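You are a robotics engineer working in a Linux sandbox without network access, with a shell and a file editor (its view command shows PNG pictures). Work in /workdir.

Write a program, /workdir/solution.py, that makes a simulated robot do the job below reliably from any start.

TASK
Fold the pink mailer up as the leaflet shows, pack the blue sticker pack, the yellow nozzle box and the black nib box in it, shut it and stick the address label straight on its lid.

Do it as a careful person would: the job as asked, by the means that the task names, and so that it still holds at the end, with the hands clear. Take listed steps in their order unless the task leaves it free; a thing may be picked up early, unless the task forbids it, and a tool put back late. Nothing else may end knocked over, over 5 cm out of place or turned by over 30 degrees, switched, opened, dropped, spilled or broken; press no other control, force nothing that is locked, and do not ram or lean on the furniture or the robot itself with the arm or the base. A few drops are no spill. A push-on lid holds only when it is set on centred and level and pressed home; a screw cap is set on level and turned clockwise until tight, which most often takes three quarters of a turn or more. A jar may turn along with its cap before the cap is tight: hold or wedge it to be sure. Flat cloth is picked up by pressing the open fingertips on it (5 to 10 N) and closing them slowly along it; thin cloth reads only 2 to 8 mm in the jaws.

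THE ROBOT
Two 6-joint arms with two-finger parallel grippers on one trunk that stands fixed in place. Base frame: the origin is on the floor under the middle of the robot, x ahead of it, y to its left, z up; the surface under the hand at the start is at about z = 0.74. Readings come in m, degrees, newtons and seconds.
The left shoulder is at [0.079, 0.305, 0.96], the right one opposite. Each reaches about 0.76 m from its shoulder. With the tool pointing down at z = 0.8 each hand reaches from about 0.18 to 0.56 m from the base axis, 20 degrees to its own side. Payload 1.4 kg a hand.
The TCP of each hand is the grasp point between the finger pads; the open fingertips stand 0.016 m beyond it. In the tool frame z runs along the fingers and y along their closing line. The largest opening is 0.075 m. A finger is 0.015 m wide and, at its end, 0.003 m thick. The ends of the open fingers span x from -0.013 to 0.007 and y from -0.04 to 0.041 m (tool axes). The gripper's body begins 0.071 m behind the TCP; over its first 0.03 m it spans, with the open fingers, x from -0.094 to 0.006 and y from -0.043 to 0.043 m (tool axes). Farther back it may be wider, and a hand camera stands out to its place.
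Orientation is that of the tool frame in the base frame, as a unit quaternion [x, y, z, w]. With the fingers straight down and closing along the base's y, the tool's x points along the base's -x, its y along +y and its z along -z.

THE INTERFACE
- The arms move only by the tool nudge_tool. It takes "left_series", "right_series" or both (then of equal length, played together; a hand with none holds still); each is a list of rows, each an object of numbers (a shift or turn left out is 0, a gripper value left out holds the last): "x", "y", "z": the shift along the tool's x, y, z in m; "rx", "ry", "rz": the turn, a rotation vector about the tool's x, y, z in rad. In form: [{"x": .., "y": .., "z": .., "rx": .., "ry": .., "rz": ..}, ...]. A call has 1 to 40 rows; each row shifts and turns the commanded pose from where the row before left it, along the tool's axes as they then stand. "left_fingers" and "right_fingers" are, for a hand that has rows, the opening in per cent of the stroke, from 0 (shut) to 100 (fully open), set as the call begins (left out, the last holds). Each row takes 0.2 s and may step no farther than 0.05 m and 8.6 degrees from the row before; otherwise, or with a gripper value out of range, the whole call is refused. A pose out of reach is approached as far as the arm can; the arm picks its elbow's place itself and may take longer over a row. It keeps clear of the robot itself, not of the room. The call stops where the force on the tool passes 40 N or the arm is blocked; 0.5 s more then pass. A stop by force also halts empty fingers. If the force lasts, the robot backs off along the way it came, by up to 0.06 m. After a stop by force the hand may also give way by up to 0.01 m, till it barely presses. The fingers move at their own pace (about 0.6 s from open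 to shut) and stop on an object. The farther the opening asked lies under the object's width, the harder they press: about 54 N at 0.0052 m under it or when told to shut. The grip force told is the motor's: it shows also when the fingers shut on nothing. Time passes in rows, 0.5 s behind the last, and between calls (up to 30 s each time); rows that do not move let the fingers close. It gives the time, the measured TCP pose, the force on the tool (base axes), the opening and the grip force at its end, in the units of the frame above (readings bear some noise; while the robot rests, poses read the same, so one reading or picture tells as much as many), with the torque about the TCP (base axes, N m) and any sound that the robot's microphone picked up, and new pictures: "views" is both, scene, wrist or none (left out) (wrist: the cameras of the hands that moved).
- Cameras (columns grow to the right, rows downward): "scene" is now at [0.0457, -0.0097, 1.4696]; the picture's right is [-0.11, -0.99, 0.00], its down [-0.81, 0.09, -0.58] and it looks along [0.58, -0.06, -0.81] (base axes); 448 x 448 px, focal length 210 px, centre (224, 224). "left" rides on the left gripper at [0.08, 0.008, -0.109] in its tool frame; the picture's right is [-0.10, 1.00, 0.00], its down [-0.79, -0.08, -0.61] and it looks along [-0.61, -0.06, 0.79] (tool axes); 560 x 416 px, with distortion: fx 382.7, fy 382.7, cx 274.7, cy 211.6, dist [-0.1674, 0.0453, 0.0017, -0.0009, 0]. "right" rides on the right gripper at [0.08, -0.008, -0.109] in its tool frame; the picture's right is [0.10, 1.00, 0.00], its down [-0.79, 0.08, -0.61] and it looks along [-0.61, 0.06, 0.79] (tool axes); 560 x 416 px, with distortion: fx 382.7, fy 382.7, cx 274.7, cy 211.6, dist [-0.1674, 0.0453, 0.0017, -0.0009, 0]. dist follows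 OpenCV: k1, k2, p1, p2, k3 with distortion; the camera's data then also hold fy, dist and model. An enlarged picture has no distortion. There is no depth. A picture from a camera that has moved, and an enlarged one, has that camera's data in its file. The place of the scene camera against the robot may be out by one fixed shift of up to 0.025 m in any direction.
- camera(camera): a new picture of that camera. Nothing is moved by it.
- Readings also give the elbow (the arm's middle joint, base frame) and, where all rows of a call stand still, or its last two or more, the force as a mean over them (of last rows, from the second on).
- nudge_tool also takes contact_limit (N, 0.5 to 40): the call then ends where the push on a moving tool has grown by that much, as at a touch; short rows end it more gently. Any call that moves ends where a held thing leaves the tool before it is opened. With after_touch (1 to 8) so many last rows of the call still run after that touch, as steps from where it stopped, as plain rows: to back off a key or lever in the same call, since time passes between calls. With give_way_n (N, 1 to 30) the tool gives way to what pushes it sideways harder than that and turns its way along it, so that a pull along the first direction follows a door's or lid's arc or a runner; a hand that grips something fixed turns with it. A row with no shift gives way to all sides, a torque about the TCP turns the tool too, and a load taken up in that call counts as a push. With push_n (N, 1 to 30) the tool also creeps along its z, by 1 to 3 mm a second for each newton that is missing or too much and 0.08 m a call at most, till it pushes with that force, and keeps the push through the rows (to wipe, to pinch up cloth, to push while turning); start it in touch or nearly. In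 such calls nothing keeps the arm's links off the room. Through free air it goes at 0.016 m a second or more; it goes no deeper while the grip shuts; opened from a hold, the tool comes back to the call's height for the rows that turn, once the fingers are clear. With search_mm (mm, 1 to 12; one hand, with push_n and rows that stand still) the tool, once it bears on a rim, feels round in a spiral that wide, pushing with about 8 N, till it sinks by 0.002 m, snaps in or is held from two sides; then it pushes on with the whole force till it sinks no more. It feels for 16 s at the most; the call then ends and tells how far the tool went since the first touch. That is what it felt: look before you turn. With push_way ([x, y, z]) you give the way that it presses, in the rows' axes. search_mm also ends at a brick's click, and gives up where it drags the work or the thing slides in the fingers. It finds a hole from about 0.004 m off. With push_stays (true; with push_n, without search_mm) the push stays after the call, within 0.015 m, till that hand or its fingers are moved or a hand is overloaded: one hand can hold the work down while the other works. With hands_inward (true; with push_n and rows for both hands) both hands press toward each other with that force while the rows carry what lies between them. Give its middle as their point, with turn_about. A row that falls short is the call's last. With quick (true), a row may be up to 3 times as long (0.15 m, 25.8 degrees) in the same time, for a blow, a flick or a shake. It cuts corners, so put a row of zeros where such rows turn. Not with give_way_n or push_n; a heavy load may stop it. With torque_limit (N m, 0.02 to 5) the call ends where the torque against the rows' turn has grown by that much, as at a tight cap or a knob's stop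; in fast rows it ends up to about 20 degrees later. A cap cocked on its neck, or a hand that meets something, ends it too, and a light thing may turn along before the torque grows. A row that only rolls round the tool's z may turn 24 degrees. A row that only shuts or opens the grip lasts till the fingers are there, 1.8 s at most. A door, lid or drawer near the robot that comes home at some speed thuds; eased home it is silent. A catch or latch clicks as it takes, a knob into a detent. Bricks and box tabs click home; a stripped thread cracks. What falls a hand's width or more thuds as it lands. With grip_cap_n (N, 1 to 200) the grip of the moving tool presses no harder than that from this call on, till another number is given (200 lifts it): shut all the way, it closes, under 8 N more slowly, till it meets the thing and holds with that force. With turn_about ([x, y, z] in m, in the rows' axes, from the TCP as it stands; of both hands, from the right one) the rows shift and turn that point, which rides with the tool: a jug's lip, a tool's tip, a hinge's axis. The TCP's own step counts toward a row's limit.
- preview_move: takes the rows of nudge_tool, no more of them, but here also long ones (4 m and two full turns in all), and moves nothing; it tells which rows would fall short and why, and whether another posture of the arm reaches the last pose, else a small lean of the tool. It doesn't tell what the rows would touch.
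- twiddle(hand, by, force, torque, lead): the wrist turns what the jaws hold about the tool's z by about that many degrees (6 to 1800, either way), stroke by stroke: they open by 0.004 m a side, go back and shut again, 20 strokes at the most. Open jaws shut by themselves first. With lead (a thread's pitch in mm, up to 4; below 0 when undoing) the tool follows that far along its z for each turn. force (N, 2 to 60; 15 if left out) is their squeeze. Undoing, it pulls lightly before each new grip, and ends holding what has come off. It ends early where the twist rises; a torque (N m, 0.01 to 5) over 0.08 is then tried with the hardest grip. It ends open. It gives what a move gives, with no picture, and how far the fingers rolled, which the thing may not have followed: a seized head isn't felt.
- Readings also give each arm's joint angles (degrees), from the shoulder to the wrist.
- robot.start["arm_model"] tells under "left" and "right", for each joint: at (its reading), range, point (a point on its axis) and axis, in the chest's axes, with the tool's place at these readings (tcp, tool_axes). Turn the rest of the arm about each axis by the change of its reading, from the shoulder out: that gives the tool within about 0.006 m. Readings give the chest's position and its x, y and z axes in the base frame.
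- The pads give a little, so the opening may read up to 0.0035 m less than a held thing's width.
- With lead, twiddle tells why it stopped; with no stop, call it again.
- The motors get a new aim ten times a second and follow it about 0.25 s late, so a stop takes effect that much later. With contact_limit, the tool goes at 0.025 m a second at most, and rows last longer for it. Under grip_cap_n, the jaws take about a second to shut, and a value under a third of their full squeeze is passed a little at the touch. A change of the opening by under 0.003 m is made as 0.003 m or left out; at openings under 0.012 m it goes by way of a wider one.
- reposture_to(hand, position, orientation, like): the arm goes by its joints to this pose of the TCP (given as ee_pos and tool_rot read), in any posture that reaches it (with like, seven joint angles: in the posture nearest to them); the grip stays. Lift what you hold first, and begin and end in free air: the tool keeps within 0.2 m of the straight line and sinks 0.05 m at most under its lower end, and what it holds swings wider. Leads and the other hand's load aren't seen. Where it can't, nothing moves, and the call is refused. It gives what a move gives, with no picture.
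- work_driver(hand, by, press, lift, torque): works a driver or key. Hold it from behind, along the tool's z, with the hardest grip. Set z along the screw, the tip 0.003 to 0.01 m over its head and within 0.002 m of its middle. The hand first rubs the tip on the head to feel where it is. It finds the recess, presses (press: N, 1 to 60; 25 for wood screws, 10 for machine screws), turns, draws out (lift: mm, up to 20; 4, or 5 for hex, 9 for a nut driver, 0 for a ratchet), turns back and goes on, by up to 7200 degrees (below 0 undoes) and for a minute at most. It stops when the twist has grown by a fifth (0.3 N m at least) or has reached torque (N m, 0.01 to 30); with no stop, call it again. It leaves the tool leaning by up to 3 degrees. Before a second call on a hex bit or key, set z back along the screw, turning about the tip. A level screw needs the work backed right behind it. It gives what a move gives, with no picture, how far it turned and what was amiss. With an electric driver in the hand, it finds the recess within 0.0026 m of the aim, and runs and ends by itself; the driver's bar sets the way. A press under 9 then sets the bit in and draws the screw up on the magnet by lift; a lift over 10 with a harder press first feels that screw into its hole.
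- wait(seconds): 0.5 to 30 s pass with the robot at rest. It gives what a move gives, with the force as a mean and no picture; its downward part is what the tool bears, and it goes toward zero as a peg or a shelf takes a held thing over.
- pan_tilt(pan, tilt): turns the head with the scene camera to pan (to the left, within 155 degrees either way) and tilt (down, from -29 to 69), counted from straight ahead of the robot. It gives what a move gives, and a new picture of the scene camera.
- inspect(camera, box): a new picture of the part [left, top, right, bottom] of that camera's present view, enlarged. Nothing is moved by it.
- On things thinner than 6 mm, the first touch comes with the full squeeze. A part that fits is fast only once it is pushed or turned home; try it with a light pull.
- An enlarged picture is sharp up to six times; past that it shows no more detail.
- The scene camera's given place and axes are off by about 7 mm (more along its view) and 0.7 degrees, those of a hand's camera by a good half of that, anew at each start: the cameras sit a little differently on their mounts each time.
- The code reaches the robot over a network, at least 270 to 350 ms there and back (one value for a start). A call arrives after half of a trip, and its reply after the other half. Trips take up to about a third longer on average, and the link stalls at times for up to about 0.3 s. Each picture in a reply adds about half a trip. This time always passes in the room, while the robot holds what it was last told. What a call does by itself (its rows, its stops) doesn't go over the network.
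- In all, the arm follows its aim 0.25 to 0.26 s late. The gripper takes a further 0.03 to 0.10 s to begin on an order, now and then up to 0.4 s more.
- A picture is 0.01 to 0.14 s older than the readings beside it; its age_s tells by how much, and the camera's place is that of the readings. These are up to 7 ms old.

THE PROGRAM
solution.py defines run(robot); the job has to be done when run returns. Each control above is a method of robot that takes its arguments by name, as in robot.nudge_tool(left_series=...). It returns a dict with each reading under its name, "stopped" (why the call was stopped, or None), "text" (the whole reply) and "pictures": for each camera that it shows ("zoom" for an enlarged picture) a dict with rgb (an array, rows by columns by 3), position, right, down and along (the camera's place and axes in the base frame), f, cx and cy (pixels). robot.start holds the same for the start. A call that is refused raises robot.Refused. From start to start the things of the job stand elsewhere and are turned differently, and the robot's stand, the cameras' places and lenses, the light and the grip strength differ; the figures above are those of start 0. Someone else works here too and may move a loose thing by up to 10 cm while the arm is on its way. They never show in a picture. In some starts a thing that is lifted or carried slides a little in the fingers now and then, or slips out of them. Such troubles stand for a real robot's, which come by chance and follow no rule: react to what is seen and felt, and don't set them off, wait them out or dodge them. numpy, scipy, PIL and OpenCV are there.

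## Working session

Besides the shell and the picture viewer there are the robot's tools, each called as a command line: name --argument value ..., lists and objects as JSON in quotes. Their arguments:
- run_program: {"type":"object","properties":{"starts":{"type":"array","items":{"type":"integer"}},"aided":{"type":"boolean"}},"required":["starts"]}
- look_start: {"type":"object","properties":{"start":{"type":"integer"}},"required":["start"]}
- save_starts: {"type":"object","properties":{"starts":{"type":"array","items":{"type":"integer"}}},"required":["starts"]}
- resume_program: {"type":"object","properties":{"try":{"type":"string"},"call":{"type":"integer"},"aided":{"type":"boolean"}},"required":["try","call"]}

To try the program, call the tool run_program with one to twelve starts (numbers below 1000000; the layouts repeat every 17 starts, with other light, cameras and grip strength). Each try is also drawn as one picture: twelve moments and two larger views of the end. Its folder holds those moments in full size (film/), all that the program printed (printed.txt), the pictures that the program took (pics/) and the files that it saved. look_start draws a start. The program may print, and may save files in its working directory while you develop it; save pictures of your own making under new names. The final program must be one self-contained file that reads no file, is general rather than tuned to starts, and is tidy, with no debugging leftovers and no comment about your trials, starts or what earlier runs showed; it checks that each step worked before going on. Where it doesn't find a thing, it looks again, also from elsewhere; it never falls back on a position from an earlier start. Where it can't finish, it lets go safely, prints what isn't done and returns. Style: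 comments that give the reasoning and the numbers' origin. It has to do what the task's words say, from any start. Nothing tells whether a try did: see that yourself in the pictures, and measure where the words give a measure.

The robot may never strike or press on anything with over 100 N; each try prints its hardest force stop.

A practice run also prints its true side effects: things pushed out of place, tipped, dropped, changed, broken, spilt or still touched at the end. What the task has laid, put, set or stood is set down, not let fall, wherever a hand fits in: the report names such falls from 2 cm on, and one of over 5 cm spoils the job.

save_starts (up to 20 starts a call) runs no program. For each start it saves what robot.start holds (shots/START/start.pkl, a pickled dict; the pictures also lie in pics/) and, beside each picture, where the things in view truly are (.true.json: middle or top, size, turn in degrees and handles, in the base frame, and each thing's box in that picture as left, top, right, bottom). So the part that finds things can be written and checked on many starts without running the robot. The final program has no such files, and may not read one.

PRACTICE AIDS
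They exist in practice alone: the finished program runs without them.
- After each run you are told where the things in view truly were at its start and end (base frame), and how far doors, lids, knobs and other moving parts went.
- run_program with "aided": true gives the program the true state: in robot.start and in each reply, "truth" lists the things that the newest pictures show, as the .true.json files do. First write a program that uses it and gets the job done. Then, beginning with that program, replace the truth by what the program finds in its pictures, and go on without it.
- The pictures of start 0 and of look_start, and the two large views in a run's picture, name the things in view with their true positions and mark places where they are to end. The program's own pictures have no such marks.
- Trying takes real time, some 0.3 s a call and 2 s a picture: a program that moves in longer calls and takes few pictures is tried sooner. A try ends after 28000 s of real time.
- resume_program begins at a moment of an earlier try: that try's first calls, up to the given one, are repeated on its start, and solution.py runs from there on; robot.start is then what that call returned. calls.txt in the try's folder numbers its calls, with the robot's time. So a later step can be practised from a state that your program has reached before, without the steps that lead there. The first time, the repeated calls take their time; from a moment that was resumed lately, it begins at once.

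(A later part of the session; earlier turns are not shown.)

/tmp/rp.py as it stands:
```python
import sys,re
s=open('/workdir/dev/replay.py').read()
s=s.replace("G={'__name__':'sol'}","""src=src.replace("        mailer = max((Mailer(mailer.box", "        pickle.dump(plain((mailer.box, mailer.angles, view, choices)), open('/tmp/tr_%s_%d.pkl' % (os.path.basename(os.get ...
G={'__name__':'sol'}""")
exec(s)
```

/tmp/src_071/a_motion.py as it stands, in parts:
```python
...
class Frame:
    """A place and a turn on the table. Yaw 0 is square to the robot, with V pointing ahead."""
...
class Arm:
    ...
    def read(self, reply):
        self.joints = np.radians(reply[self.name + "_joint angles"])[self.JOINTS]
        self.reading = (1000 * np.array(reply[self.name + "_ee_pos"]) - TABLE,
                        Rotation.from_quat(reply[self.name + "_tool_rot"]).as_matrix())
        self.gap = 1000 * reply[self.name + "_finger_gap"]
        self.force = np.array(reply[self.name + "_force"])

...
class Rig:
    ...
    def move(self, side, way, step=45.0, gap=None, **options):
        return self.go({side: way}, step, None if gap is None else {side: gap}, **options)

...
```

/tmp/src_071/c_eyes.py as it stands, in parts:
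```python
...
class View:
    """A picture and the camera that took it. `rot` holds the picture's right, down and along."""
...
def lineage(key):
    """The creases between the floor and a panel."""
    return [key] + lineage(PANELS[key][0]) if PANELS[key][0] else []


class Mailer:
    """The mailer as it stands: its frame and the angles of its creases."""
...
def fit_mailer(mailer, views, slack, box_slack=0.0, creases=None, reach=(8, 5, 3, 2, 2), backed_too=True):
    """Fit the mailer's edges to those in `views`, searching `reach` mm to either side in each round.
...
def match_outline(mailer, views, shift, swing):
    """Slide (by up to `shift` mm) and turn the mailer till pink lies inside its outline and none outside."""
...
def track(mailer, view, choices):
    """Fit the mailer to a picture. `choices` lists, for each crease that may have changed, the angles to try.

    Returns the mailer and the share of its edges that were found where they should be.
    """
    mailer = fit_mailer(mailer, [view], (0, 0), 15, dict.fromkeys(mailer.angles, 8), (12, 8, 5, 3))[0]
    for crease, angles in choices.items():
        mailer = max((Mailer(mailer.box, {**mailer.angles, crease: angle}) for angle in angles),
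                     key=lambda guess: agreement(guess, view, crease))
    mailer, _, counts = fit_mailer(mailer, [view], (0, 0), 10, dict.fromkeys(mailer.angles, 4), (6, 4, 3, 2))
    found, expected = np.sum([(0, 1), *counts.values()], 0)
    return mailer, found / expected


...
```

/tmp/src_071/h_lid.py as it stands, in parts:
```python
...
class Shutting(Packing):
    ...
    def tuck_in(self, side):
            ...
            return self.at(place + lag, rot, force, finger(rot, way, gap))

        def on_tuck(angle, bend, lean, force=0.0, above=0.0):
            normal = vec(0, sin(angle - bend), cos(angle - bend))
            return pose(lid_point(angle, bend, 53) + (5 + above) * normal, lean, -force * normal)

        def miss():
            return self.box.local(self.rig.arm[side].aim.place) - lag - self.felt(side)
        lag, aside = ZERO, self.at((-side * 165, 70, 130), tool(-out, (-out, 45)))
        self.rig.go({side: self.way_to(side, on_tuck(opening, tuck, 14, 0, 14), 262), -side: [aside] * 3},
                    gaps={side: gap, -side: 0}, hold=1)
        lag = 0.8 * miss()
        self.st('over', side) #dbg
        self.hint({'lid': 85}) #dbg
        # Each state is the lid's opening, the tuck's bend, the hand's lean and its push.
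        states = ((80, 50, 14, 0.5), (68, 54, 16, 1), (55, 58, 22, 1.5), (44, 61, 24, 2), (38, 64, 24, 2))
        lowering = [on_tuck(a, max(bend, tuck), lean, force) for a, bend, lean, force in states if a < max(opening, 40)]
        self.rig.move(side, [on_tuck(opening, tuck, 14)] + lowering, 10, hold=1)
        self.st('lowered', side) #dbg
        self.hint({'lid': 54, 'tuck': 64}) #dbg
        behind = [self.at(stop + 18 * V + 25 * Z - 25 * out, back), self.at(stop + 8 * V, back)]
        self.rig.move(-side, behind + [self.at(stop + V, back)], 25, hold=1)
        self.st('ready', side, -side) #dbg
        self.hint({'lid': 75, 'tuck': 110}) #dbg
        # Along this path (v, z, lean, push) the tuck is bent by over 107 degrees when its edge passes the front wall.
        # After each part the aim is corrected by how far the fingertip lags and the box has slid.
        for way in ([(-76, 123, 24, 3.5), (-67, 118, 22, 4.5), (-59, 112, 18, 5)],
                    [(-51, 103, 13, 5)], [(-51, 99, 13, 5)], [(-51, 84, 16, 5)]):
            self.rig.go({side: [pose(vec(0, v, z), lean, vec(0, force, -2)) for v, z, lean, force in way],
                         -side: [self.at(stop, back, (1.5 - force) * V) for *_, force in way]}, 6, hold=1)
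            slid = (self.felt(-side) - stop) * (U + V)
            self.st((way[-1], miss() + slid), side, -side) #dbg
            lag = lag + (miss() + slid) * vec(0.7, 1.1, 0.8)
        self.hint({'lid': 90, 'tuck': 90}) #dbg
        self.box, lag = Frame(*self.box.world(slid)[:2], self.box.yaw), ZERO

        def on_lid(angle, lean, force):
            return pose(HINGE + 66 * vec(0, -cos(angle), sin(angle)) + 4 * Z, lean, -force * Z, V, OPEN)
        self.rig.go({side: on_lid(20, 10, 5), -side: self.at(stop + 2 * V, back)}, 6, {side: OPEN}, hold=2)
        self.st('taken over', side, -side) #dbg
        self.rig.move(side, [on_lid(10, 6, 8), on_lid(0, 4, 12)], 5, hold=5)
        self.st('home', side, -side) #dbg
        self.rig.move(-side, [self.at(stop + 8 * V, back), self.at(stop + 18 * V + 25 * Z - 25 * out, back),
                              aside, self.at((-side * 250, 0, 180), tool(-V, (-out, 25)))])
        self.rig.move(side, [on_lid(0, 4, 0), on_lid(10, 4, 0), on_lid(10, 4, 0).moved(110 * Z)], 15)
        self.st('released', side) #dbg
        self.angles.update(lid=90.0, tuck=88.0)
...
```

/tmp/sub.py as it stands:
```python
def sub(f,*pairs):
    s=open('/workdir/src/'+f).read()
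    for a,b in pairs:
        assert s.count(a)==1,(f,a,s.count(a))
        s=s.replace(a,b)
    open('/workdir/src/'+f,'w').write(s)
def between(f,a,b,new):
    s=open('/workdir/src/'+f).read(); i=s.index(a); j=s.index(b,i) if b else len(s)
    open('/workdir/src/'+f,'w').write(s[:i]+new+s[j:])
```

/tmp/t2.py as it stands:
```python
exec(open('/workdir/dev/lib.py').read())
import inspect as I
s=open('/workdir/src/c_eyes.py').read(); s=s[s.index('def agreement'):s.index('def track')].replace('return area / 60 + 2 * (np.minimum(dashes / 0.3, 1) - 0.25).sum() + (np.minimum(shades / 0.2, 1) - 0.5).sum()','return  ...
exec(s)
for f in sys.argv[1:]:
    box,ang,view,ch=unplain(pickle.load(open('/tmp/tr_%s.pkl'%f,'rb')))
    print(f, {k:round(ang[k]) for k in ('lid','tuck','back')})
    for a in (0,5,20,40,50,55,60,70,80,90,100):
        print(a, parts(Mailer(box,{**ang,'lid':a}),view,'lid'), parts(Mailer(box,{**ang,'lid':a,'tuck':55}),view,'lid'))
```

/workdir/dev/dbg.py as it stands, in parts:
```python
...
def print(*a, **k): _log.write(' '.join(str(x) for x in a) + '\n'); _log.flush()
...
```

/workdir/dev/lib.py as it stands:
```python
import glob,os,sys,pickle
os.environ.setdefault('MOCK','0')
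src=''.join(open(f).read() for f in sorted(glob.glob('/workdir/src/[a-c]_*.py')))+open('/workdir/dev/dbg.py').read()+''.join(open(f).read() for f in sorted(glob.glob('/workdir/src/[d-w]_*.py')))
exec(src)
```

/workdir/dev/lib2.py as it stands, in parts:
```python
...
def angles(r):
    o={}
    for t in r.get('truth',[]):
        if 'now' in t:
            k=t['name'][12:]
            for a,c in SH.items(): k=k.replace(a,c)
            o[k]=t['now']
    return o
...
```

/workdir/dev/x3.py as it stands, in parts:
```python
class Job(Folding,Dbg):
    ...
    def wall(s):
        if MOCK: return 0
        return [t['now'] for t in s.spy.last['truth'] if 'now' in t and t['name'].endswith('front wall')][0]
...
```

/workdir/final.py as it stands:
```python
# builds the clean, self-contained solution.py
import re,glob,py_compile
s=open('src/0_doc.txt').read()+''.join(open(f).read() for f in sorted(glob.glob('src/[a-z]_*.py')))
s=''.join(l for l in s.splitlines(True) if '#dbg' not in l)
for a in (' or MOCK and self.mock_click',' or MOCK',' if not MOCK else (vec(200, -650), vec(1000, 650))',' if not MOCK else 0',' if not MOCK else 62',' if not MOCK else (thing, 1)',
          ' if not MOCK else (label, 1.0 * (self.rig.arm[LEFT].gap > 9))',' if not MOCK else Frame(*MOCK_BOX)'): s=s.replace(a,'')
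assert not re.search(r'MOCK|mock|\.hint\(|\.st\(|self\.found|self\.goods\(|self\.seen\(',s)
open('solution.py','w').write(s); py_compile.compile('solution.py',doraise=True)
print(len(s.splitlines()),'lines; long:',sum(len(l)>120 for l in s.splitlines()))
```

```bash
cd /workdir; python3 - <<'E'
exec(open('/tmp/sub.py').read())
sub('c_eyes.py',("""    mailer = fit_mailer(mailer, [view], (0, 0), 15, dict.fromkeys(mailer.angles, 8), (12, 8, 5, 3))[0]
""","""    # The back wall only stands once the sides are locked; from then on only the lid and its flaps can move.
    loose = [crease for crease in mailer.angles if mailer.angles.get("back", 0) < 80 or "lid" in lineage(crease)]
    mailer = fit_mailer(mailer, [view], (0, 0), 15, dict.fromkeys(loose, 8), (12, 8, 5, 3))[0]
"""),("10, dict.fromkeys(mailer.angles, 4), (6, 4, 3, 2))","10, dict.fromkeys(loose, 4), (6, 4, 3, 2))"))
E
grep -n "angles" src/f_fold.py | tail -12
(python3 /tmp/rp.py 071_start218) 2>&1 | tail -2 & (python3 /tmp/rp.py 071_start226 2>&1 | tail -2); wait; grep -h "seen\|glance" /tmp/replay_071_start2*/log.txt; python3 /tmp/t2.py 071_start218_17 071_start218_18
```

```text
128:        out, angle = side * U, self.angles.get(("back ear", side), 0)
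135:            self.angles["back ear", side] = 95
163:        self.angles["front"] = 15
166:        out, angle = side * U, self.angles.get("front", 0)
178:        self.angles["front"] = 81
202:        self.angles["front ear", side] = 95
207:        out, angle = side * U, self.angles.get(("inner", side), 0)
228:        self.angles.update({("outer", side): 36, ("top", side): 10, ("inner", side): 30})
242:        grips = ((side, -6, min(self.angles.get("back", 0), 30), 33), (-side, 19, 32, 57), (side, 44, 56, 85))
363:        self.angles = {key: 90.0 for key in PANELS if key != "floor" and "lid" not in lineage(key)} | {"lid": 0.0}
diverged at 304: inspect for nudge_tool
/tmp/replay_071_start218/log.txt
/tmp/replay_071_start226/log.txt
    seen [361.   0.] y-0.5 moved [ 2. -5.] share 0.87
    seen [362.   0.] y-0.5 moved [-0.  0.] share 0.90 front:11
    seen [361.  -1.] y-0.4 moved [ 1. -0.] share 0.83 front:78
    seen [362.  -3.] y-0.8 moved [1. 1.] share 0.86 front earL:94
    seen [364.  -2.] y-0.3 moved [-1.  1.] share 0.88 front earR:97
    seen [364.  -1.] y-0.4 moved [-1.  0.] share 0.81 back earL:92
    seen [364.  -2.] y-0.3 moved [1. 0.] share 0.76 back earR:107
    seen [364.  -3.] y-0.3 moved [ 1. -0.] share 0.73 outerL:41 innerL:26 !innerL:26/16 !topL:0/17
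    seen [364.  -2.] y-0.5 moved [-1.  0.] share 0.67 outerR:36 innerR:28 !topL:3/17
    seen [415.  -2.] y0.1 moved [2. 5.] share 0.78
    glance [0.  0.1] 0.1 0.77
    seen [415.  -2.] y0.1 moved [-0.  1.] share 0.78
    glance [0.  0.1] -0.0 0.78
    seen [415.  -2.] y0.1 moved [-0.  0.] share 0.76
    seen [415.  -2.] y0.1 moved [0. 0.] share 0.77
    glance [-0.  -0.1] -0.1 0.77
    seen [416.  -2.] y0.2 moved [-0.  0.] share 0.78
    seen [418.  -1.] y0.1 moved [-1.  2.] share 0.80 wingR:99
    seen [420.   1.] y0.5 moved [-1.  2.] share 0.75 wingL:96
    seen [420.  -1.] y0.7 moved [2. 0.] share 0.76 tuck:55
    seen [410.  -6.] y0.1 moved [ 5. -6.] share 0.61 lid:55 tuck:60
    seen [407.  -8.] y-1.6 moved [-0. -4.] share 0.83 lid:95 tuck:84
    seen [371. -78.] y-3.6 moved [-4.  5.] share 0.89
    seen [367. -80.] y-1.8 moved [-2.  1.] share 0.88
    seen [366. -80.] y-1.8 moved [ 0. -1.] share 0.89 front:10
    seen [366. -80.] y-1.8 moved [ 0. -0.] share 0.84 front:81
    seen [370. -80.] y-2.1 moved [-0.  3.] share 0.84 front earL:95
    seen [374. -79.] y-1.9 moved [-2.  5.] share 0.81 front earR:96
    seen [375. -77.] y-2.0 moved [-1.  0.] share 0.78 back earL:103
    seen [375. -78.] y-2.0 moved [1. 0.] share 0.84 back earR:95
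    seen [376. -78.] y-2.0 moved [0. 1.] share 0.72 outerL:36 innerL:23
    seen [376. -79.] y-1.8 moved [1. 0.] share 0.76 outerR:38 innerR:28
    seen [416.  -1.] y0.4 moved [1. 6.] share 0.64
    seen [416.  -1.] y0.4 moved [-0.  0.] share 0.68
    glance [0.  0.1] -0.0 0.67
    seen [416.  -1.] y0.4 moved [0. 0.] share 0.66
    seen [416.  -1.] y0.4 moved [-0. -0.] share 0.66
    seen [416.  -1.] y0.4 moved [-0.  0.] share 0.67
    glance [0. 0.] 0.0 0.67
    seen [417.  -1.] y0.3 moved [-0.  0.] share 0.64
    glance [ 0.  -0.1] 0.0 0.64
    seen [417.  -1.] y0.6 moved [ 0. -0.] share 0.66
    seen [418.  -1.] y0.7 moved [-1.  1.] share 0.64 wingR:95
    seen [420.  -3.] y0.6 moved [2. 2.] share 0.70 wingL:90
    seen [421.  -4.] y0.9 moved [1. 1.] share 0.65 tuck:56
    seen [412. -10.] y-0.2 moved [ 7. -5.] share 0.80 lid:94 tuck:85
    glance [-0. -0.] 0.0 0.8
    seen [411. -10.] y-0.0 moved [-0. -1.] share 0.73 lid:94
071_start218_17 {'lid': 56, 'tuck': 71, 'back': 90}
0 [268.9 -12.5 -17.3  70.   52. ] [269.1 -12.7 -18.4  72.   53. ]
5 [304.4 -15.2 -18.6  69.   52. ] [304.9 -15.  -17.7  72.   52. ]
20 [431.5  -9.5 -35.5  50.   97. ] [431.2  -6.4 -34.6  52.   94. ]
40 [569.2   2.7 -20.1  14.   82. ] [569.1  -6.3 -18.8  43.   82. ]
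50 [570.9   6.2 -30.   13.  133. ] [570.9   6.7 -28.8  10.  131. ]
55 [571.8   8.2  44.3  13.  165. ] [571.8   7.4  46.3  11.  163. ]
60 [572.    7.6  -7.7  12.  187. ] [572.    8.   -1.1  11.  154. ]
70 [561.2  -1.7 -12.1  11.  161. ] [537.7  -1.3  -9.9  10.  153. ]
80 [535.8  -1.6 -25.9   4.  168. ] [500.5  -1.6 -25.1   4.  164. ]
90 [529.1   0.  -33.7   0.  164. ] [486.4   0.  -32.9   0.  160. ]
100 [539.1   0.  -17.7   0.   87. ] [492.2   0.  -16.3   0.   83. ]
071_start218_18 {'lid': 94, 'tuck': 82, 'back': 90}
0 [264.1 -20.8 -10.3  68.   58. ] [264.6 -20.  -10.5  71.   59. ]
5 [299.1 -18.3  -6.7  67.   52. ] [301.2 -17.7  -5.9  71.   54. ]
20 [427.6 -11.8 -24.4  43.   93. ] [426.3  -1.4 -24.5  50.   91. ]
40 [563.2  -0.5 -21.5  15.   83. ] [563.1  -5.4 -23.   40.   79. ]
50 [564.5  -0.6  -0.6  13.  132. ] [564.5  -2.   -3.5   9.  126. ]
55 [564.8   0.6  -2.2  12.  171. ] [564.8  -1.3  -9.7   9.  166. ]
60 [565.2  -1.5  -1.2  12.  190. ] [565.2  -1.7   6.3   9.  156. ]
70 [565.4   2.7   7.4  10.  164. ] [530.5   1.9   6.5   8.  152. ]
80 [561.1   2.2   7.3   4.  172. ] [493.6   2.7   8.6   3.  161. ]
90 [558.7   0.   51.7   0.  170. ] [480.1   0.   49.4   0.  160. ]
100 [565.4   0.   34.2   0.   73. ] [486.4   0.   30.7   0.   83. ]
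```

```bash
cd /workdir; python3 - <<'E'
exec(open('/tmp/sub.py').read())
sub('c_eyes.py',("10, dict.fromkeys(loose, 4), (6, 4, 3, 2))","10, dict.fromkeys(mailer.angles, 4), (6, 4, 3, 2))"))
sub('h_lid.py',("""        # Along this path (v, z, lean, push) the tuck is bent by over 107 degrees when its edge passes the front wall.
""","""        # Along this path (v, z, lean, push) the tuck is bent by over 107 degrees when its edge passes the front wall,
        # and at its end the second finger has brought that edge 15 mm down inside the wall.
"""),("[(-51, 99, 13, 5)], [(-51, 84, 16, 5)]):","[(-51, 99, 13, 5)], [(-51, 84, 16, 5)], [(-51, 80, 13, 5)]):"),
("on_lid(20, 10, 5)","on_lid(17, 9, 5)"))
E
(python3 /tmp/rp.py 071_start218) 2>&1 | tail -2 & (python3 /tmp/rp.py 071_start226 2>&1 | tail -2); wait; grep -h "seen" /tmp/replay_071_start2*/log.txt | grep -E "wing|tuck|lid"; cat dev/mockall.sh; ./b.sh x5; Q=1 python3 dev/mock.py 7 376,-106,0 | tail -8; python3 final.py; wc -l solution.py
```

```text
diverged at 290: nudge_tool for inspect
/tmp/replay_071_start218/log.txt
diverged at 325: nudge_tool for inspect
/tmp/replay_071_start226/log.txt
    seen [418.  -0.] y0.1 moved [-1.  2.] share 0.80 wingR:96
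    seen [420.   1.] y0.4 moved [-1.  2.] share 0.79 wingL:96
    seen [421.  -0.] y0.9 moved [1. 0.] share 0.79 tuck:54
    seen [418.   0.] y0.8 moved [-1.  1.] share 0.68 wingR:93
    seen [420.  -2.] y0.8 moved [2. 2.] share 0.69 wingL:91
    seen [421.  -4.] y1.1 moved [1. 1.] share 0.65 tuck:60
for a in "0 366,-52,0" "1 366,2,0" "2 366,-70,-4" "3 366,-40,0" "4 406,-10,0" "5 366,-82,0" "6 366,-178,-8" "7 366,-112,0" "8 366,-76,0" "9 370,-76,0" "10 366,-52,-4" "11 366,56,4" "12 366,-4,-4" "13 366,-28,0" "14 366,2,0" "15 366,-94,0" "16 366,-142,0"; do echo $a; done | xargs -P2 -L1 bash -c 'Q=1 python3 dev/mock.py $0 $1 > /tmp/mock_$0.txt 2>&1'
for n in $(seq 0 16); do echo "-- $n: $(awk '/^  /{printf "[%s]%s;",h,$0; next} /FAILED|Error/{print} {h=$(NF-1)" "$NF}' /tmp/mock_$n.txt)"; done
fold the left wing
fold the tuck
shut the lid
stick the label on
   soft [ -0.  -21.9  86.8] -21.882917236212553 86.8298245314679 2.5 [ 0.6  0.2 -0.2] 0.1
   hard [ -0.  -21.9  86.8] 2.5 [ 0.6  0.2 -0.2] 0.1
see that the lid has stayed shut
time 681
1749 lines; long: 0
1749 solution.py
```

```bash
cd /workdir; sed -i 's|        lag, aside = ZERO, self.at((-side \* 165|        print("    lid", opening, tuck, self.angles["back"], lid_point(opening, tuck, 53), lid_point(91, 47, 53)) #dbg\n&|' src/h_lid.py; (python3 /tmp/rp.py 071_start218) 2>&1 | tail -2 & (python3 /tmp/rp.py 071_start226 2>&1 | tail -2); wait; grep -h "    lid" /tmp/replay_071_start2*/log.txt; grep -h "over r(2,[0-9]*,25" runs/071*/log.txt;  grep -h "over r(.*,2[45][0-9]" runs/06[1-8]*/log.txt
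```

```text
diverged at 290: nudge_tool for inspect
/tmp/replay_071_start218/log.txt
diverged at 325: nudge_tool for inspect
/tmp/replay_071_start226/log.txt
    lid 92.60404421383636 53.77723895923918 90.48026537296155 [  0.   28.4 230.6] [  0.   28.1 234.3]
    lid 92.55568591894952 59.97704479852649 83.1450095262323 [  0.   24.9 225.9] [  0.   28.1 234.3]
[278]over r(2,50,251.3)F(-1,0,1)g62 
[313]over r(2,29,251.0)F(0,-2,-0)g62 
[292]over r(-2,34,240.8)F(-1,0,1)g62 
[274]over r(-0,37,248.3)F(-0,1,1)g62 
[281]over r(-0,32,247.1)F(1,-0,1)g62 
[301]over r(1,32,248.0)F(2,-3,-3)g62  |1,-1 y0 t0
[283]over r(-0,36,249.5)F(-1,1,2)g62  |-2,-1 y1 t0
```

```bash
cd /workdir; python3 - <<'E'
exec(open('/tmp/sub.py').read())
sub('c_eyes.py',("10, dict.fromkeys(mailer.angles, 4), (6, 4, 3, 2))","10, dict.fromkeys(loose, 4), (6, 4, 3, 2))"))
E
(python3 /tmp/rp.py 071_start218) 2>&1 | tail -2 & (python3 /tmp/rp.py 071_start226 2>&1 | tail -2); wait; grep -h "    lid" /tmp/replay_071_start2*/log.txt; python3 final.py; head -c 2500 solution.py
```

```text
diverged at 290: nudge_tool for inspect
/tmp/replay_071_start218/log.txt
diverged at 325: nudge_tool for inspect
/tmp/replay_071_start226/log.txt
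    lid 93.14838562964437 54.92255142642903 90.0 [  0.   29.2 230.1] [  0.   28.1 234.3]
    lid 93.24428795315018 56.17667129716538 90.0 [  0.   28.8 229.2] [  0.   28.1 234.3]
1749 lines; long: 0
"""Fold the pink mailer as the leaflet shows, pack the three goods in it, shut it and label its lid.

The cameras first measure the flat blank, and with it the errors of the arms' readings. Every crease is
then folded past its goal, since card springs back, and a picture checks each step before the next begins.
"""
from contextlib import suppress
from functools import partial

import cv2
import numpy as np
from scipy.ndimage import map_coordinates
from scipy.optimize import least_squares
from scipy.spatial.transform import Rotation

# All lengths are in mm, angles in degrees and forces in N. The world frame is the base frame
# lowered to the table top. The box frame has its origin under the middle of the mailer's floor,
# U to the right along the front wall, V toward the lid and Z up.
U, V, Z = np.eye(3)
ZERO = np.zeros(3)
TABLE = np.array([0.0, 0.0, 740.0])
LEFT, RIGHT = -1, 1                     # a side is the sign of its U coordinate
NAME = {LEFT: "left", RIGHT: "right"}
TIP = np.array([0.0, 0.0, 16.0])        # the fingertips in the tool frame
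OPEN = 75.0


class Failed(Exception):
    """A step did not work and cannot be mended."""


def vec(*values):
    return np.array(values, float)


def sin(angle):
    return np.sin(np.radians(angle))


def cos(angle):
    return np.cos(np.radians(angle))


def wrap(angle, period=360.0):
    return (angle + period / 2) % period - period / 2


def cross(a, b):
    """The cross product along the last axis, several times quicker than numpy's for small arrays."""
    return a[..., [1, 2, 0]] * b[..., [2, 0, 1]] - a[..., [2, 0, 1]] * b[..., [1, 2, 0]]


def spin(rotvec):
    """The matrix of a rotation vector in radians."""
    return cv2.Rodrigues(np.asarray(rotvec, float))[0]


def turn(axis, angle):
    return spin(np.radians(angle) * np.asarray(axis, float) / np.linalg.norm(axis))


def unspin(matrix):
    return Rotation.from_matrix(matrix).as_rotvec()


def tool(camera, *leans):
    """Fingers down with the hand camera toward `camera`; each (way, angle) tips the wrist that way."""
    rot = np.column_stack([camera, cross(-Z, camera), -Z])
    for way, angle in leans:
        rot = turn(cross(Z, way), angle) @ rot
    return rot


def finger(rot, way, gap):
    """The inner edge, in the tool frame, of the tip of the finger that lies toward `way`."""
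    return TIP + np.sign(rot[:, 1] @ way) * gap / 2 * V


class Frame:
    """A place and a turn on the table. Yaw 0 is square to the robot, with V pointing ahead.""
```

run_program --starts '[238,241]' --aided false

```text
start 238: the program ran to its end; ended at 153 s after 72 calls; force stops 0; side effects: none; picture: runs/072_start238/film.png
truly, at the start (base frame, m): pink mailer middle [0.367, -0.044, 0.741], turned -120.0 degrees; blue sticker pack middle [0.459, -0.447, 0.756], turned 165.0 degrees; pink mailer inside top [0.371, -0.046, 0.743], turned -120.0 degrees; yellow nozzle box middle [0.436, -0.529, 0.756], turned 165.0 degrees; black nib box middle [0.482, -0.365, 0.756], turned 165.0 degrees; address label middle [0.432, 0.34, 0.815], turned -102.0 degrees; pink mailer front wall middle [0.282, 0.006, 0.741], turned to 0.0 degrees (shut 90.0, open 0.0); pink mailer right front ear middle [0.218, -0.106, 0.741], turned to -0.0 degrees (shut 90.0, open 0.0); pink mailer left front ear middle [0.348, 0.117, 0.741], turned to -0.0 degrees (shut 90.0, open 0.0); pink mailer right outer wall middle [0.297, -0.164, 0.741], turned to 0.0 degrees (shut 90.0, open 0.0); pink mailer left outer wall middle [0.438, 0.076, 0.741], turned to 0.0 degrees (shut 90.0, open 0.0); pink mailer right wall top middle [0.277, -0.198, 0.741], turned to 0.0 degrees (shut 90.0, open 0.0); pink mailer back wall middle [0.453, -0.095, 0.741], turned to -0.0 degrees (shut 90.0, open 0.0); pink mailer left wall top middle [0.458, 0.109, 0.741], turned to 0.0 degrees (shut 90.0, open 0.0); pink mailer right inner wall middle [0.258, -0.231, 0.741], turned to 0.0 degrees (shut 90.0, open 0.0); pink mailer right back ear middle [0.387, -0.205, 0.741], turned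 to 0.0 degrees (shut 90.0, open 0.0)
truly, at the end (base frame, m): pink mailer middle [0.37, -0.044, 0.742], turned -92.0 degrees; blue sticker pack middle [0.459, -0.447, 0.756], turned 165.0 degrees; pink mailer inside top [0.374, -0.044, 0.743], turned -92.0 degrees; yellow nozzle box middle [0.436, -0.529, 0.756], turned 165.0 degrees; black nib box middle [0.482, -0.365, 0.756], turned 165.0 degrees; address label middle [0.432, 0.34, 0.815], turned -102.0 degrees; order goods board middle [0.459, -0.447, 0.744], turned 165.0 degrees; label feeder middle [0.469, 0.332, 0.777], turned -102.0 degrees; pink mailer right inner wall middle [0.361, -0.26, 0.742], turned to 0.0 degrees (shut 90.0, open 0.0); pink mailer right wall top middle [0.362, -0.222, 0.742], turned to 0.9 degrees (shut 90.0, open 0.0); pink mailer right front ear middle [0.266, -0.169, 0.742], turned to 0.0 degrees (shut 90.0, open 0.0); pink mailer right outer wall middle [0.364, -0.183, 0.741], turned to -0.0 degrees (shut 90.0, open 0.0)
truly, parts that move: pink mailer front wall turns from 90 (shut) to 0 (open) degrees: 0 at the start, 0 to 0.1 on the way, 0.1 at the end; pink mailer right front ear turns from 90 (shut) to 0 (open) degrees: -0 at the start, -0 to 0.1 on the way, 0 at the end; pink mailer left front ear turns from 90 (shut) to 0 (open) degrees: -0 at the start, -0 to 0.1 on the way, 0.1 at the end; pink mailer right outer wall turns from 90 (shut) to 0 (open) degrees: 0 at the start, -0.1 to 0 on the way, -0 at the end; pink mailer left outer wall turns from 90 (shut) to 0 (open) degrees: 0 at the start, 0 to 0 on the way, -0 at the end; pink mailer right wall top turns from 90 (shut) to 0 (open) degrees: 0 at the start, 0 to 0.9 on the way, 0.9 at the end; pink mailer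 back wall turns from 90 (shut) to 0 (open) degrees: -0 at the start, -0 to -0 on the way, 0 at the end; pink mailer left wall top turns from 90 (shut) to 0 (open) degrees: 0 at the start, 0 to 1 on the way, 0.6 at the end
Stopped: the blank does not slide into place. Not done: lay the blank out, fold the front wall, fold the left front ear, fold the right front ear, fold the left back ear, fold the right back ear, raise the left side, raise the right side, lock the side walls, pack the goods, fold the right wing, fold the left wing, fold the tuck, shut the lid, stick the label on, see that the lid has stayed shut.

start 241: the program ran to its end; ended at 828 s after 327 calls; force stops 2, the hardest at 49 N; side effects: none; picture: runs/072_start241/film.png
truly, at the start (base frame, m): pink mailer middle [0.352, -0.058, 0.741], turned -109.0 degrees; blue sticker pack middle [0.449, -0.428, 0.756], turned -102.0 degrees; pink mailer inside top [0.356, -0.059, 0.743], turned -109.0 degrees; yellow nozzle box middle [0.533, -0.445, 0.756], turned -102.0 degrees; black nib box middle [0.366, -0.411, 0.756], turned -102.0 degrees; address label middle [0.389, 0.346, 0.815], turned -85.0 degrees; pink mailer front wall middle [0.258, -0.027, 0.741], turned to 0.0 degrees (shut 90.0, open 0.0); pink mailer left front ear middle [0.3, 0.095, 0.741], turned to -0.0 degrees (shut 90.0, open 0.0); pink mailer left outer wall middle [0.396, 0.074, 0.741], turned to 0.0 degrees (shut 90.0, open 0.0); pink mailer right inner wall middle [0.283, -0.263, 0.741], turned to 0.0 degrees (shut 90.0, open 0.0); pink mailer left wall top middle [0.409, 0.11, 0.741], turned to 0.0 degrees (shut 90.0, open 0.0); pink mailer right front ear middle [0.218, -0.149, 0.741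], turned to -0.0 degrees (shut 90.0, open 0.0); pink mailer right wall top middle [0.295, -0.227, 0.741], turned to 0.0 degrees (shut 90.0, open 0.0); order goods board middle [0.449, -0.428, 0.744], turned -102.0 degrees; pink mailer left inner wall middle [0.421, 0.147, 0.741], turned to 0.0 degrees (shut 90.0, open 0.0); pink mailer back wall middle [0.446, -0.09, 0.741], turned to -0.0 degrees (shut 90.0, open 0.0)
truly, at the end (base frame, m): address label middle [0.401, -0.043, 0.812], turned -90.0 degrees; order goods board middle [0.449, -0.428, 0.744], turned -102.0 degrees; label feeder middle [0.427, 0.349, 0.777], turned -85.0 degrees
truly, parts that move: pink mailer front wall turns from 90 (shut) to 0 (open) degrees: 0 at the start, 0 to 138.8 on the way, 89.4 at the end; pink mailer left front ear turns from 90 (shut) to 0 (open) degrees: -0 at the start, -7.8 to 172 on the way, 89.6 at the end; pink mailer left outer wall turns from 90 (shut) to 0 (open) degrees: 0 at the start, 0 to 90.4 on the way, 89.6 at the end; pink mailer right inner wall turns from 90 (shut) to 0 (open) degrees: 0 at the start, -0.1 to 108 on the way, 86.2 at the end; pink mailer left wall top turns from 90 (shut) to 0 (open) degrees: 0 at the start, 0 to 92 on the way, 90.2 at the end; pink mailer right front ear turns from 90 (shut) to 0 (open) degrees: -0 at the start, -7.8 to 172 on the way, 89.6 at the end; pink mailer right wall top turns from 90 (shut) to 0 (open) degrees: 0 at the start, 0 to 98.4 on the way, 93.2 at the end; pink mailer left inner wall turns from 90 (shut) to 0 (open) degrees: 0 at the start, -0.1 to 130.4 on the way, 89.1 at the end
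The mailer is folded, packed, shut and labelled.
```

```bash
cd /workdir; sed -n 1,125p src/f_fold.py; cut -c1-150 runs/072_start238/calls.txt | sed -n 18,75p; ls runs/072_start238/pics | tail -30
```

```text
PALM = vec(6, 0, -71)                   # the front edge of the gripper's body in the tool frame
WIDE = 64.0                             # the opening at which one finger works and the other is clear


def along_wall(side, tilt):
    """Fingers on either side of a side wall, laid back so far that the palm reaches its ridge."""
    return tool(-V, (-V, 44), (side * U, tilt))


class Folding(Seeing):
    """Steps 2 to 5 of the leaflet."""

    def achieve(self, trouble, done, action, *creases, tries=3):
        """Repeat `action` until a look at the mailer and its `creases` shows that it is `done`."""
        while not done():
            if tries == 0:
                raise Failed(trouble)
            tries -= 1
            action()
            self.look(*creases)

    def near(self):
        """The hand on whose side the mailer stands."""
        return RIGHT if self.box.origin[1] < 25 else LEFT

    def lift_edge(self, side, edge, inward, length, rot, top=60):
        """Raise a flat flap by friction: a fingertip is pushed against its edge and led along its arc."""
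        arm, edge, point = self.rig.arm[side], vec(*edge, 0), finger(rot, -inward, WIDE)

        def at(place, force=ZERO):
            return self.at(place, rot, force, point)

        def arc(angle):
            radial, up = cos(angle) * inward - sin(angle) * Z, sin(angle) * inward + cos(angle) * Z
            return at(start + length * (inward - radial), min(8, 4 + 1.5 * angle) * radial + min(angle / 5, 2) * up)
        for clearance in (6, 8, 4.5):
            clear = edge - clearance * inward
            self.rig.move(side, [at(clear + 25 * Z), at(clear + 8 * Z)], 25, gap=WIDE, hold=1)
            aim = clear + (clear + 8 * Z - self.felt(side))
            self.rig.move(side, at(aim, -8 * Z), 3, hold=1)
            self.st('touch', side) #dbg
            # The rubber tip sticks to the table till its load is nearly gone. Eased off by half a
            # millimetre a row it then slides into the edge; any faster and it shoots over the card.
            start = aim + self.felt(side)[2] * Z + clearance * inward
            rises = [*np.arange(0, 3.5, 0.5), 3.6, 4.4, 6, 8.5, 12, 17, 22]
            self.rig.move(side, [at(start, 4 * inward - 4 * Z)] + [arc(np.degrees(rise / length)) for rise in rises])
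            self.st('22', side, -side) #dbg
            # A tip that has slipped off springs inward by the 17 mm or so that the push bends the arm.
            lifted = (self.felt(side) - edge) @ inward < 13
            if lifted:
                self.rig.move(side, [arc(a) for a in range(26, top + 1, 6)])
                self.st('top', side, -side) #dbg
            away = self.box.rot @ (8 * Z - 30 * inward)
            self.rig.move(side, [arm.aim.moved(force=arm.aim.force / 3), arm.aim.moved(away)], 12)
            if lifted:
                return True
        return False

    def fold_flat(self, side, crease, inward, length, rot, hold, start, push, end=180):
        """Push a flap that rests at `start` over until it lies on the card: only then does it rest upright."""
        crease, radius, point = vec(*crease, CARD), length - 20, finger(rot, -inward, WIDE)
        # The fingertip lies under the flap, 15 mm down the slanting pad from where the edge touches.
        under = min(15, length * sin(start) + 1) * ((rot[:, 2] @ inward) / -rot[2, 2] * inward - Z)

        def at(place, force=ZERO):
            return self.at(crease + place, rot, force, point)

        def on_edge(angle, force, short=0.0):
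            return at(under + length * sin(angle) * Z - (length * cos(angle) + short) * inward, force * inward)

        def on_face(angle, force=0.0):
            return at(radius * (sin(angle) * Z - cos(angle) * inward), force * (sin(angle) * inward + cos(angle) * Z))
        self.rig.move(side, [on_edge(start, 0, 14).moved(40 * Z), on_edge(start, 0, 14)], 25, gap=WIDE)
        # The tip rises with the flap's edge at first: sliding up the pad it would lock by friction.
        rise = [on_edge(a, push) for a in np.linspace(start + 5, 45, 4)] if start < 40 else []
        self.rig.move(side, [on_edge(start, 0, -1), on_edge(start + 1, 0.6 * push)] + rise, 8)
        self.st('45', side, -side) #dbg
        self.rig.move(side, [on_edge(max(a, start + 1), push * share)
                             for a, share in ((56, 0.9), (67, 0.75), (78, 0.65))], 10)
        self.st('78', side, -side) #dbg
        self.rig.move(side, [on_face(a, 0.7 * push) for a in range(92, 130, 12)], 10)
        self.st('128', side, -side) #dbg
        flat = [on_face(a) for a in range(140, 170, 12)] + [at(radius * inward + 3 * Z, -8 * Z)]
        self.rig.move(side, flat if end == 180 else on_face(end, 0.7 * push), 10, hold=hold)
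        self.st('flat', side, -side) #dbg
        self.rig.move(side, [on_face(a) for a in (min(150, end), 120, 90)]
                      + [at(height * Z - 25 * inward) for height in (radius, 95)], 25)
        self.st('rest', side) #dbg

    def slide_blank(self, target):
        """Two fingertips on the side walls slide and turn the blank."""
        way = turn(Z, -wrap(self.box.yaw - target.yaw) / 2) @ U
        rot = {s: target.rot @ tool(-V, (s * U, 12), (-V, 8)) for s in NAME}
        frames = [Frame(*(self.box.origin + k * (target.origin - self.box.origin))[:2],
                        self.box.yaw + k * wrap(target.yaw - self.box.yaw)) for k in np.linspace(0, 1.2, 7)]
        spots = {s: [f.world(s * 140 * way + CARD * Z) for f in frames] for s in NAME}
        self.hop({s: Pose(p[0] + 10 * Z, rot[s]) for s, p in spots.items()}, 110, {LEFT: 0, RIGHT: 0})
        self.rig.go({s: [Pose(p[0], rot[s]), Pose(p[0], rot[s], -12 * Z)] for s, p in spots.items()}, 6, hold=1)
        # Under this load the middle of the tips reads 2.3 mm over the table when they are on the card.
        for arm in self.rig.arm.values():
            arm.lengthen(np.clip(arm.here().place[2] - 2.3, -4, 4) if not MOCK else 0)
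        print('longer', *[round(arm.longer, 1) for arm in self.rig.arm.values()]) #dbg
        slip = {s: self.rig.arm[s].here().place - p[0] for s, p in spots.items()}
        # The card slides on the table at a third of the load; the rubber tips hold three times that.
        pull = {s: 4 * (p[-1] - p[0]) / max(10, np.linalg.norm(p[-1] - p[0])) - 12 * Z for s, p in spots.items()}
        self.rig.go({s: [Pose(q, rot[s], pull[s]) for q in p[1:]] for s, p in spots.items()}, 15)
        aims = {s: p[-1] for s, p in spots.items()}
        for _ in range(2):
            lag = {s: (spots[s][-1] + slip[s] - self.rig.arm[s].here().place) * (U + V) for s in NAME}
            if max(map(np.linalg.norm, lag.values())) > 3:
                aims = {s: aims[s] + lag[s] for s in NAME}
                self.rig.go({s: Pose(aims[s], rot[s], pull[s]) for s in NAME}, 8)
        ends = {s: self.rig.arm[s].here().place * (U + V) + CARD * Z for s in NAME}
        self.rig.go({s: [Pose(p, rot[s], -12 * Z), Pose(p, rot[s]), Pose(p + 30 * Z, rot[s])]
                     for s, p in ends.items()}, 12)
        self.box = target

    def square_blank(self, target, slack):
        """Slide the blank to `target` unless it lies there already, to within `slack` mm."""
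        def there():
            miss = abs(self.box.origin - target.origin)
            return miss[0] < slack and miss[1] < 2 * slack and abs(wrap(self.box.yaw - target.yaw)) < slack / 2
        self.achieve("the blank does not slide into place", there, lambda: self.slide_blank(target), tries=5)
18 37.3 s inspect
19 38.0 s inspect
20 38.6 s inspect
21 44.0 s nudge_tool
22 46.0 s nudge_tool
23 49.4 s nudge_tool
24 51.1 s nudge_tool
25 52.4 s nudge_tool
26 55.0 s nudge_tool
27 58.7 s nudge_tool
28 59.1 s inspect
29 63.3 s nudge_tool
30 65.4 s nudge_tool
31 67.5 s nudge_tool
32 68.9 s nudge_tool
33 70.0 s nudge_tool
34 72.5 s nudge_tool
35 76.2 s nudge_tool
36 76.5 s inspect
37 80.8 s nudge_tool
38 82.9 s nudge_tool
39 85.0 s nudge_tool
40 86.3 s nudge_tool
41 87.4 s nudge_tool
42 89.9 s nudge_tool
43 93.6 s nudge_tool
44 94.0 s inspect
45 98.2 s nudge_tool
46 100.3 s nudge_tool
47 102.5 s nudge_tool
48 103.6 s nudge_tool
49 104.7 s nudge_tool
50 107.2 s nudge_tool
51 110.9 s nudge_tool
52 111.3 s inspect
53 115.5 s nudge_tool
54 117.6 s nudge_tool
55 119.7 s nudge_tool
56 120.7 s nudge_tool
57 121.8 s nudge_tool
58 124.3 s nudge_tool
59 128.0 s nudge_tool
60 128.3 s inspect
61 132.6 s nudge_tool
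62 134.7 s nudge_tool
63 136.8 s nudge_tool
64 137.9 s nudge_tool
65 138.9 s nudge_tool
66 141.4 s nudge_tool
67 145.1 s nudge_tool
68 145.5 s inspect
69 146.9 s nudge_tool
70 148.8 s nudge_tool
71 150.7 s nudge_tool
72 152.6 s nudge_tool
015_zoom.json
015_zoom.png
017_zoom.json
017_zoom.png
018_zoom.json
018_zoom.png
019_zoom.json
019_zoom.png
020_zoom.json
020_zoom.png
021_zoom.json
021_zoom.png
022_zoom.json
022_zoom.png
023_zoom.json
023_zoom.png
024_zoom.json
024_zoom.png
035_zoom.json
035_zoom.png
046_zoom.json
046_zoom.png
056_zoom.json
056_zoom.png
067_zoom.json
067_zoom.png
077_zoom.json
077_zoom.png
087_zoom.json
087_zoom.png
```

View /workdir/runs/072_start238/film.png

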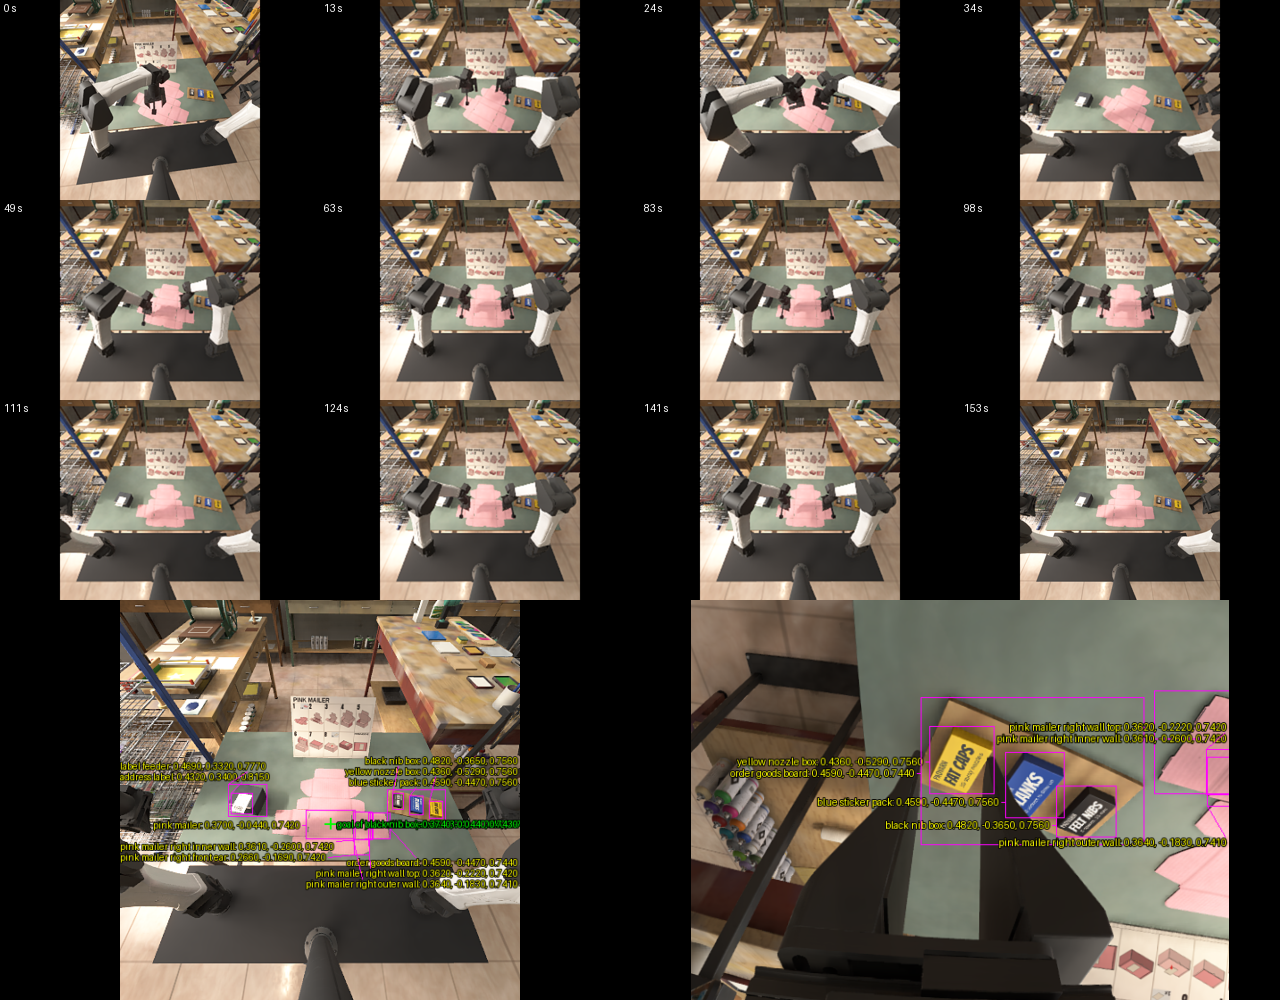

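```bash
cd /workdir; cat > dev/pics.py <<'E'
# load a clean run's picture as the program gets it
import json, numpy as np
from PIL import Image
def load(path):
    j=json.load(open(path+'.json')); j['rgb']=np.array(Image.open(path+'.png').convert('RGB')); return j
E
cat runs/072_start238/pics/035_zoom.json; cat > /tmp/t3.py <<'E'
exec(open('/workdir/dev/lib.py').read())
from pics import load
for n in ('035','046','056','067','077','087'):
    v=View(load('/workdir/runs/072_start238/pics/%s_zoom'%n)); m,s=track(match_outline(Mailer(Frame(370,-44,0),{}),[v],25,10),v,{}); print(n,m.box.origin,round(m.box.yaw,2),round(s,2))
E
python3 /tmp/t3.py; grep -h -A7 "^station" runs/0[67]*/log.txt | grep -E "station|seen" | cut -c1-120 | sed 's/(array.*\])) //' | tail -50
```

```text
{"position": [0.0419, -0.0, 1.4652], "right": [0.0002, -1.0, 0.0], "down": [-0.8395, -0.0001, -0.5434], "along": [0.5434, 0.0001, -0.8395], "f": 593.3, "cx": 188.6, "cy": 182.7, "age_s": 0.055}035 [387.3 -45.1   0. ] -2.87 0.73
046 [387.3 -45.6   0. ] -2.6 0.76
056 [387.1 -45.6   0. ] -2.49 0.75
067 [387.1 -45.6   0. ] -2.46 0.76
077 [387.1 -45.6   0. ] -2.45 0.75
087 [387.1 -45.6   0. ] -2.43 0.75
station [366.   2.   0.] 0
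    seen [373.  -1.] y-0.9 moved [3. 7.] share 0.89
    seen [370.   0.] y-0.3 moved [2. 4.] share 0.89
station [366. -58.   0.] 0
    seen [366. -63.] y1.5 moved [ 5. -0.] share 0.89
station [374. -40.   0.] 0
    seen [379. -34.] y4.6 moved [-6.  5.] share 0.87
    seen [376. -37.] y2.8 moved [-3.  2.] share 0.89
station [366.   2.   0.] 0
    seen [365.   1.] y0.1 moved [ 1. -1.] share 0.90
station [390.   2.   0.] 0
    seen [385. -16.] y0.6 moved [18. -5.] share 0.78
    seen [388.  -2.] y0.0 moved [ 4. -2.] share 0.77
station [ 366. -172.    0.] 4
    seen [ 367. -171.] y3.2 moved [-1.  1.] share 0.89
station [366.   2.   0.] 0
    seen [367.   4.] y-1.4 moved [-2.  1.] share 0.77
station [366. -82.   0.] 0
    seen [371. -79.] y-4.0 moved [-3.  5.] share 0.89
    seen [369. -80.] y-2.7 moved [-2.  3.] share 0.89
station [366.   2.   0.] 0
    seen [361.   0.] y-0.5 moved [ 2. -5.] share 0.87
station [366. -82.   0.] 0
    seen [371. -78.] y-3.6 moved [-4.  5.] share 0.89
    seen [367. -80.] y-1.8 moved [-2.  1.] share 0.88
```

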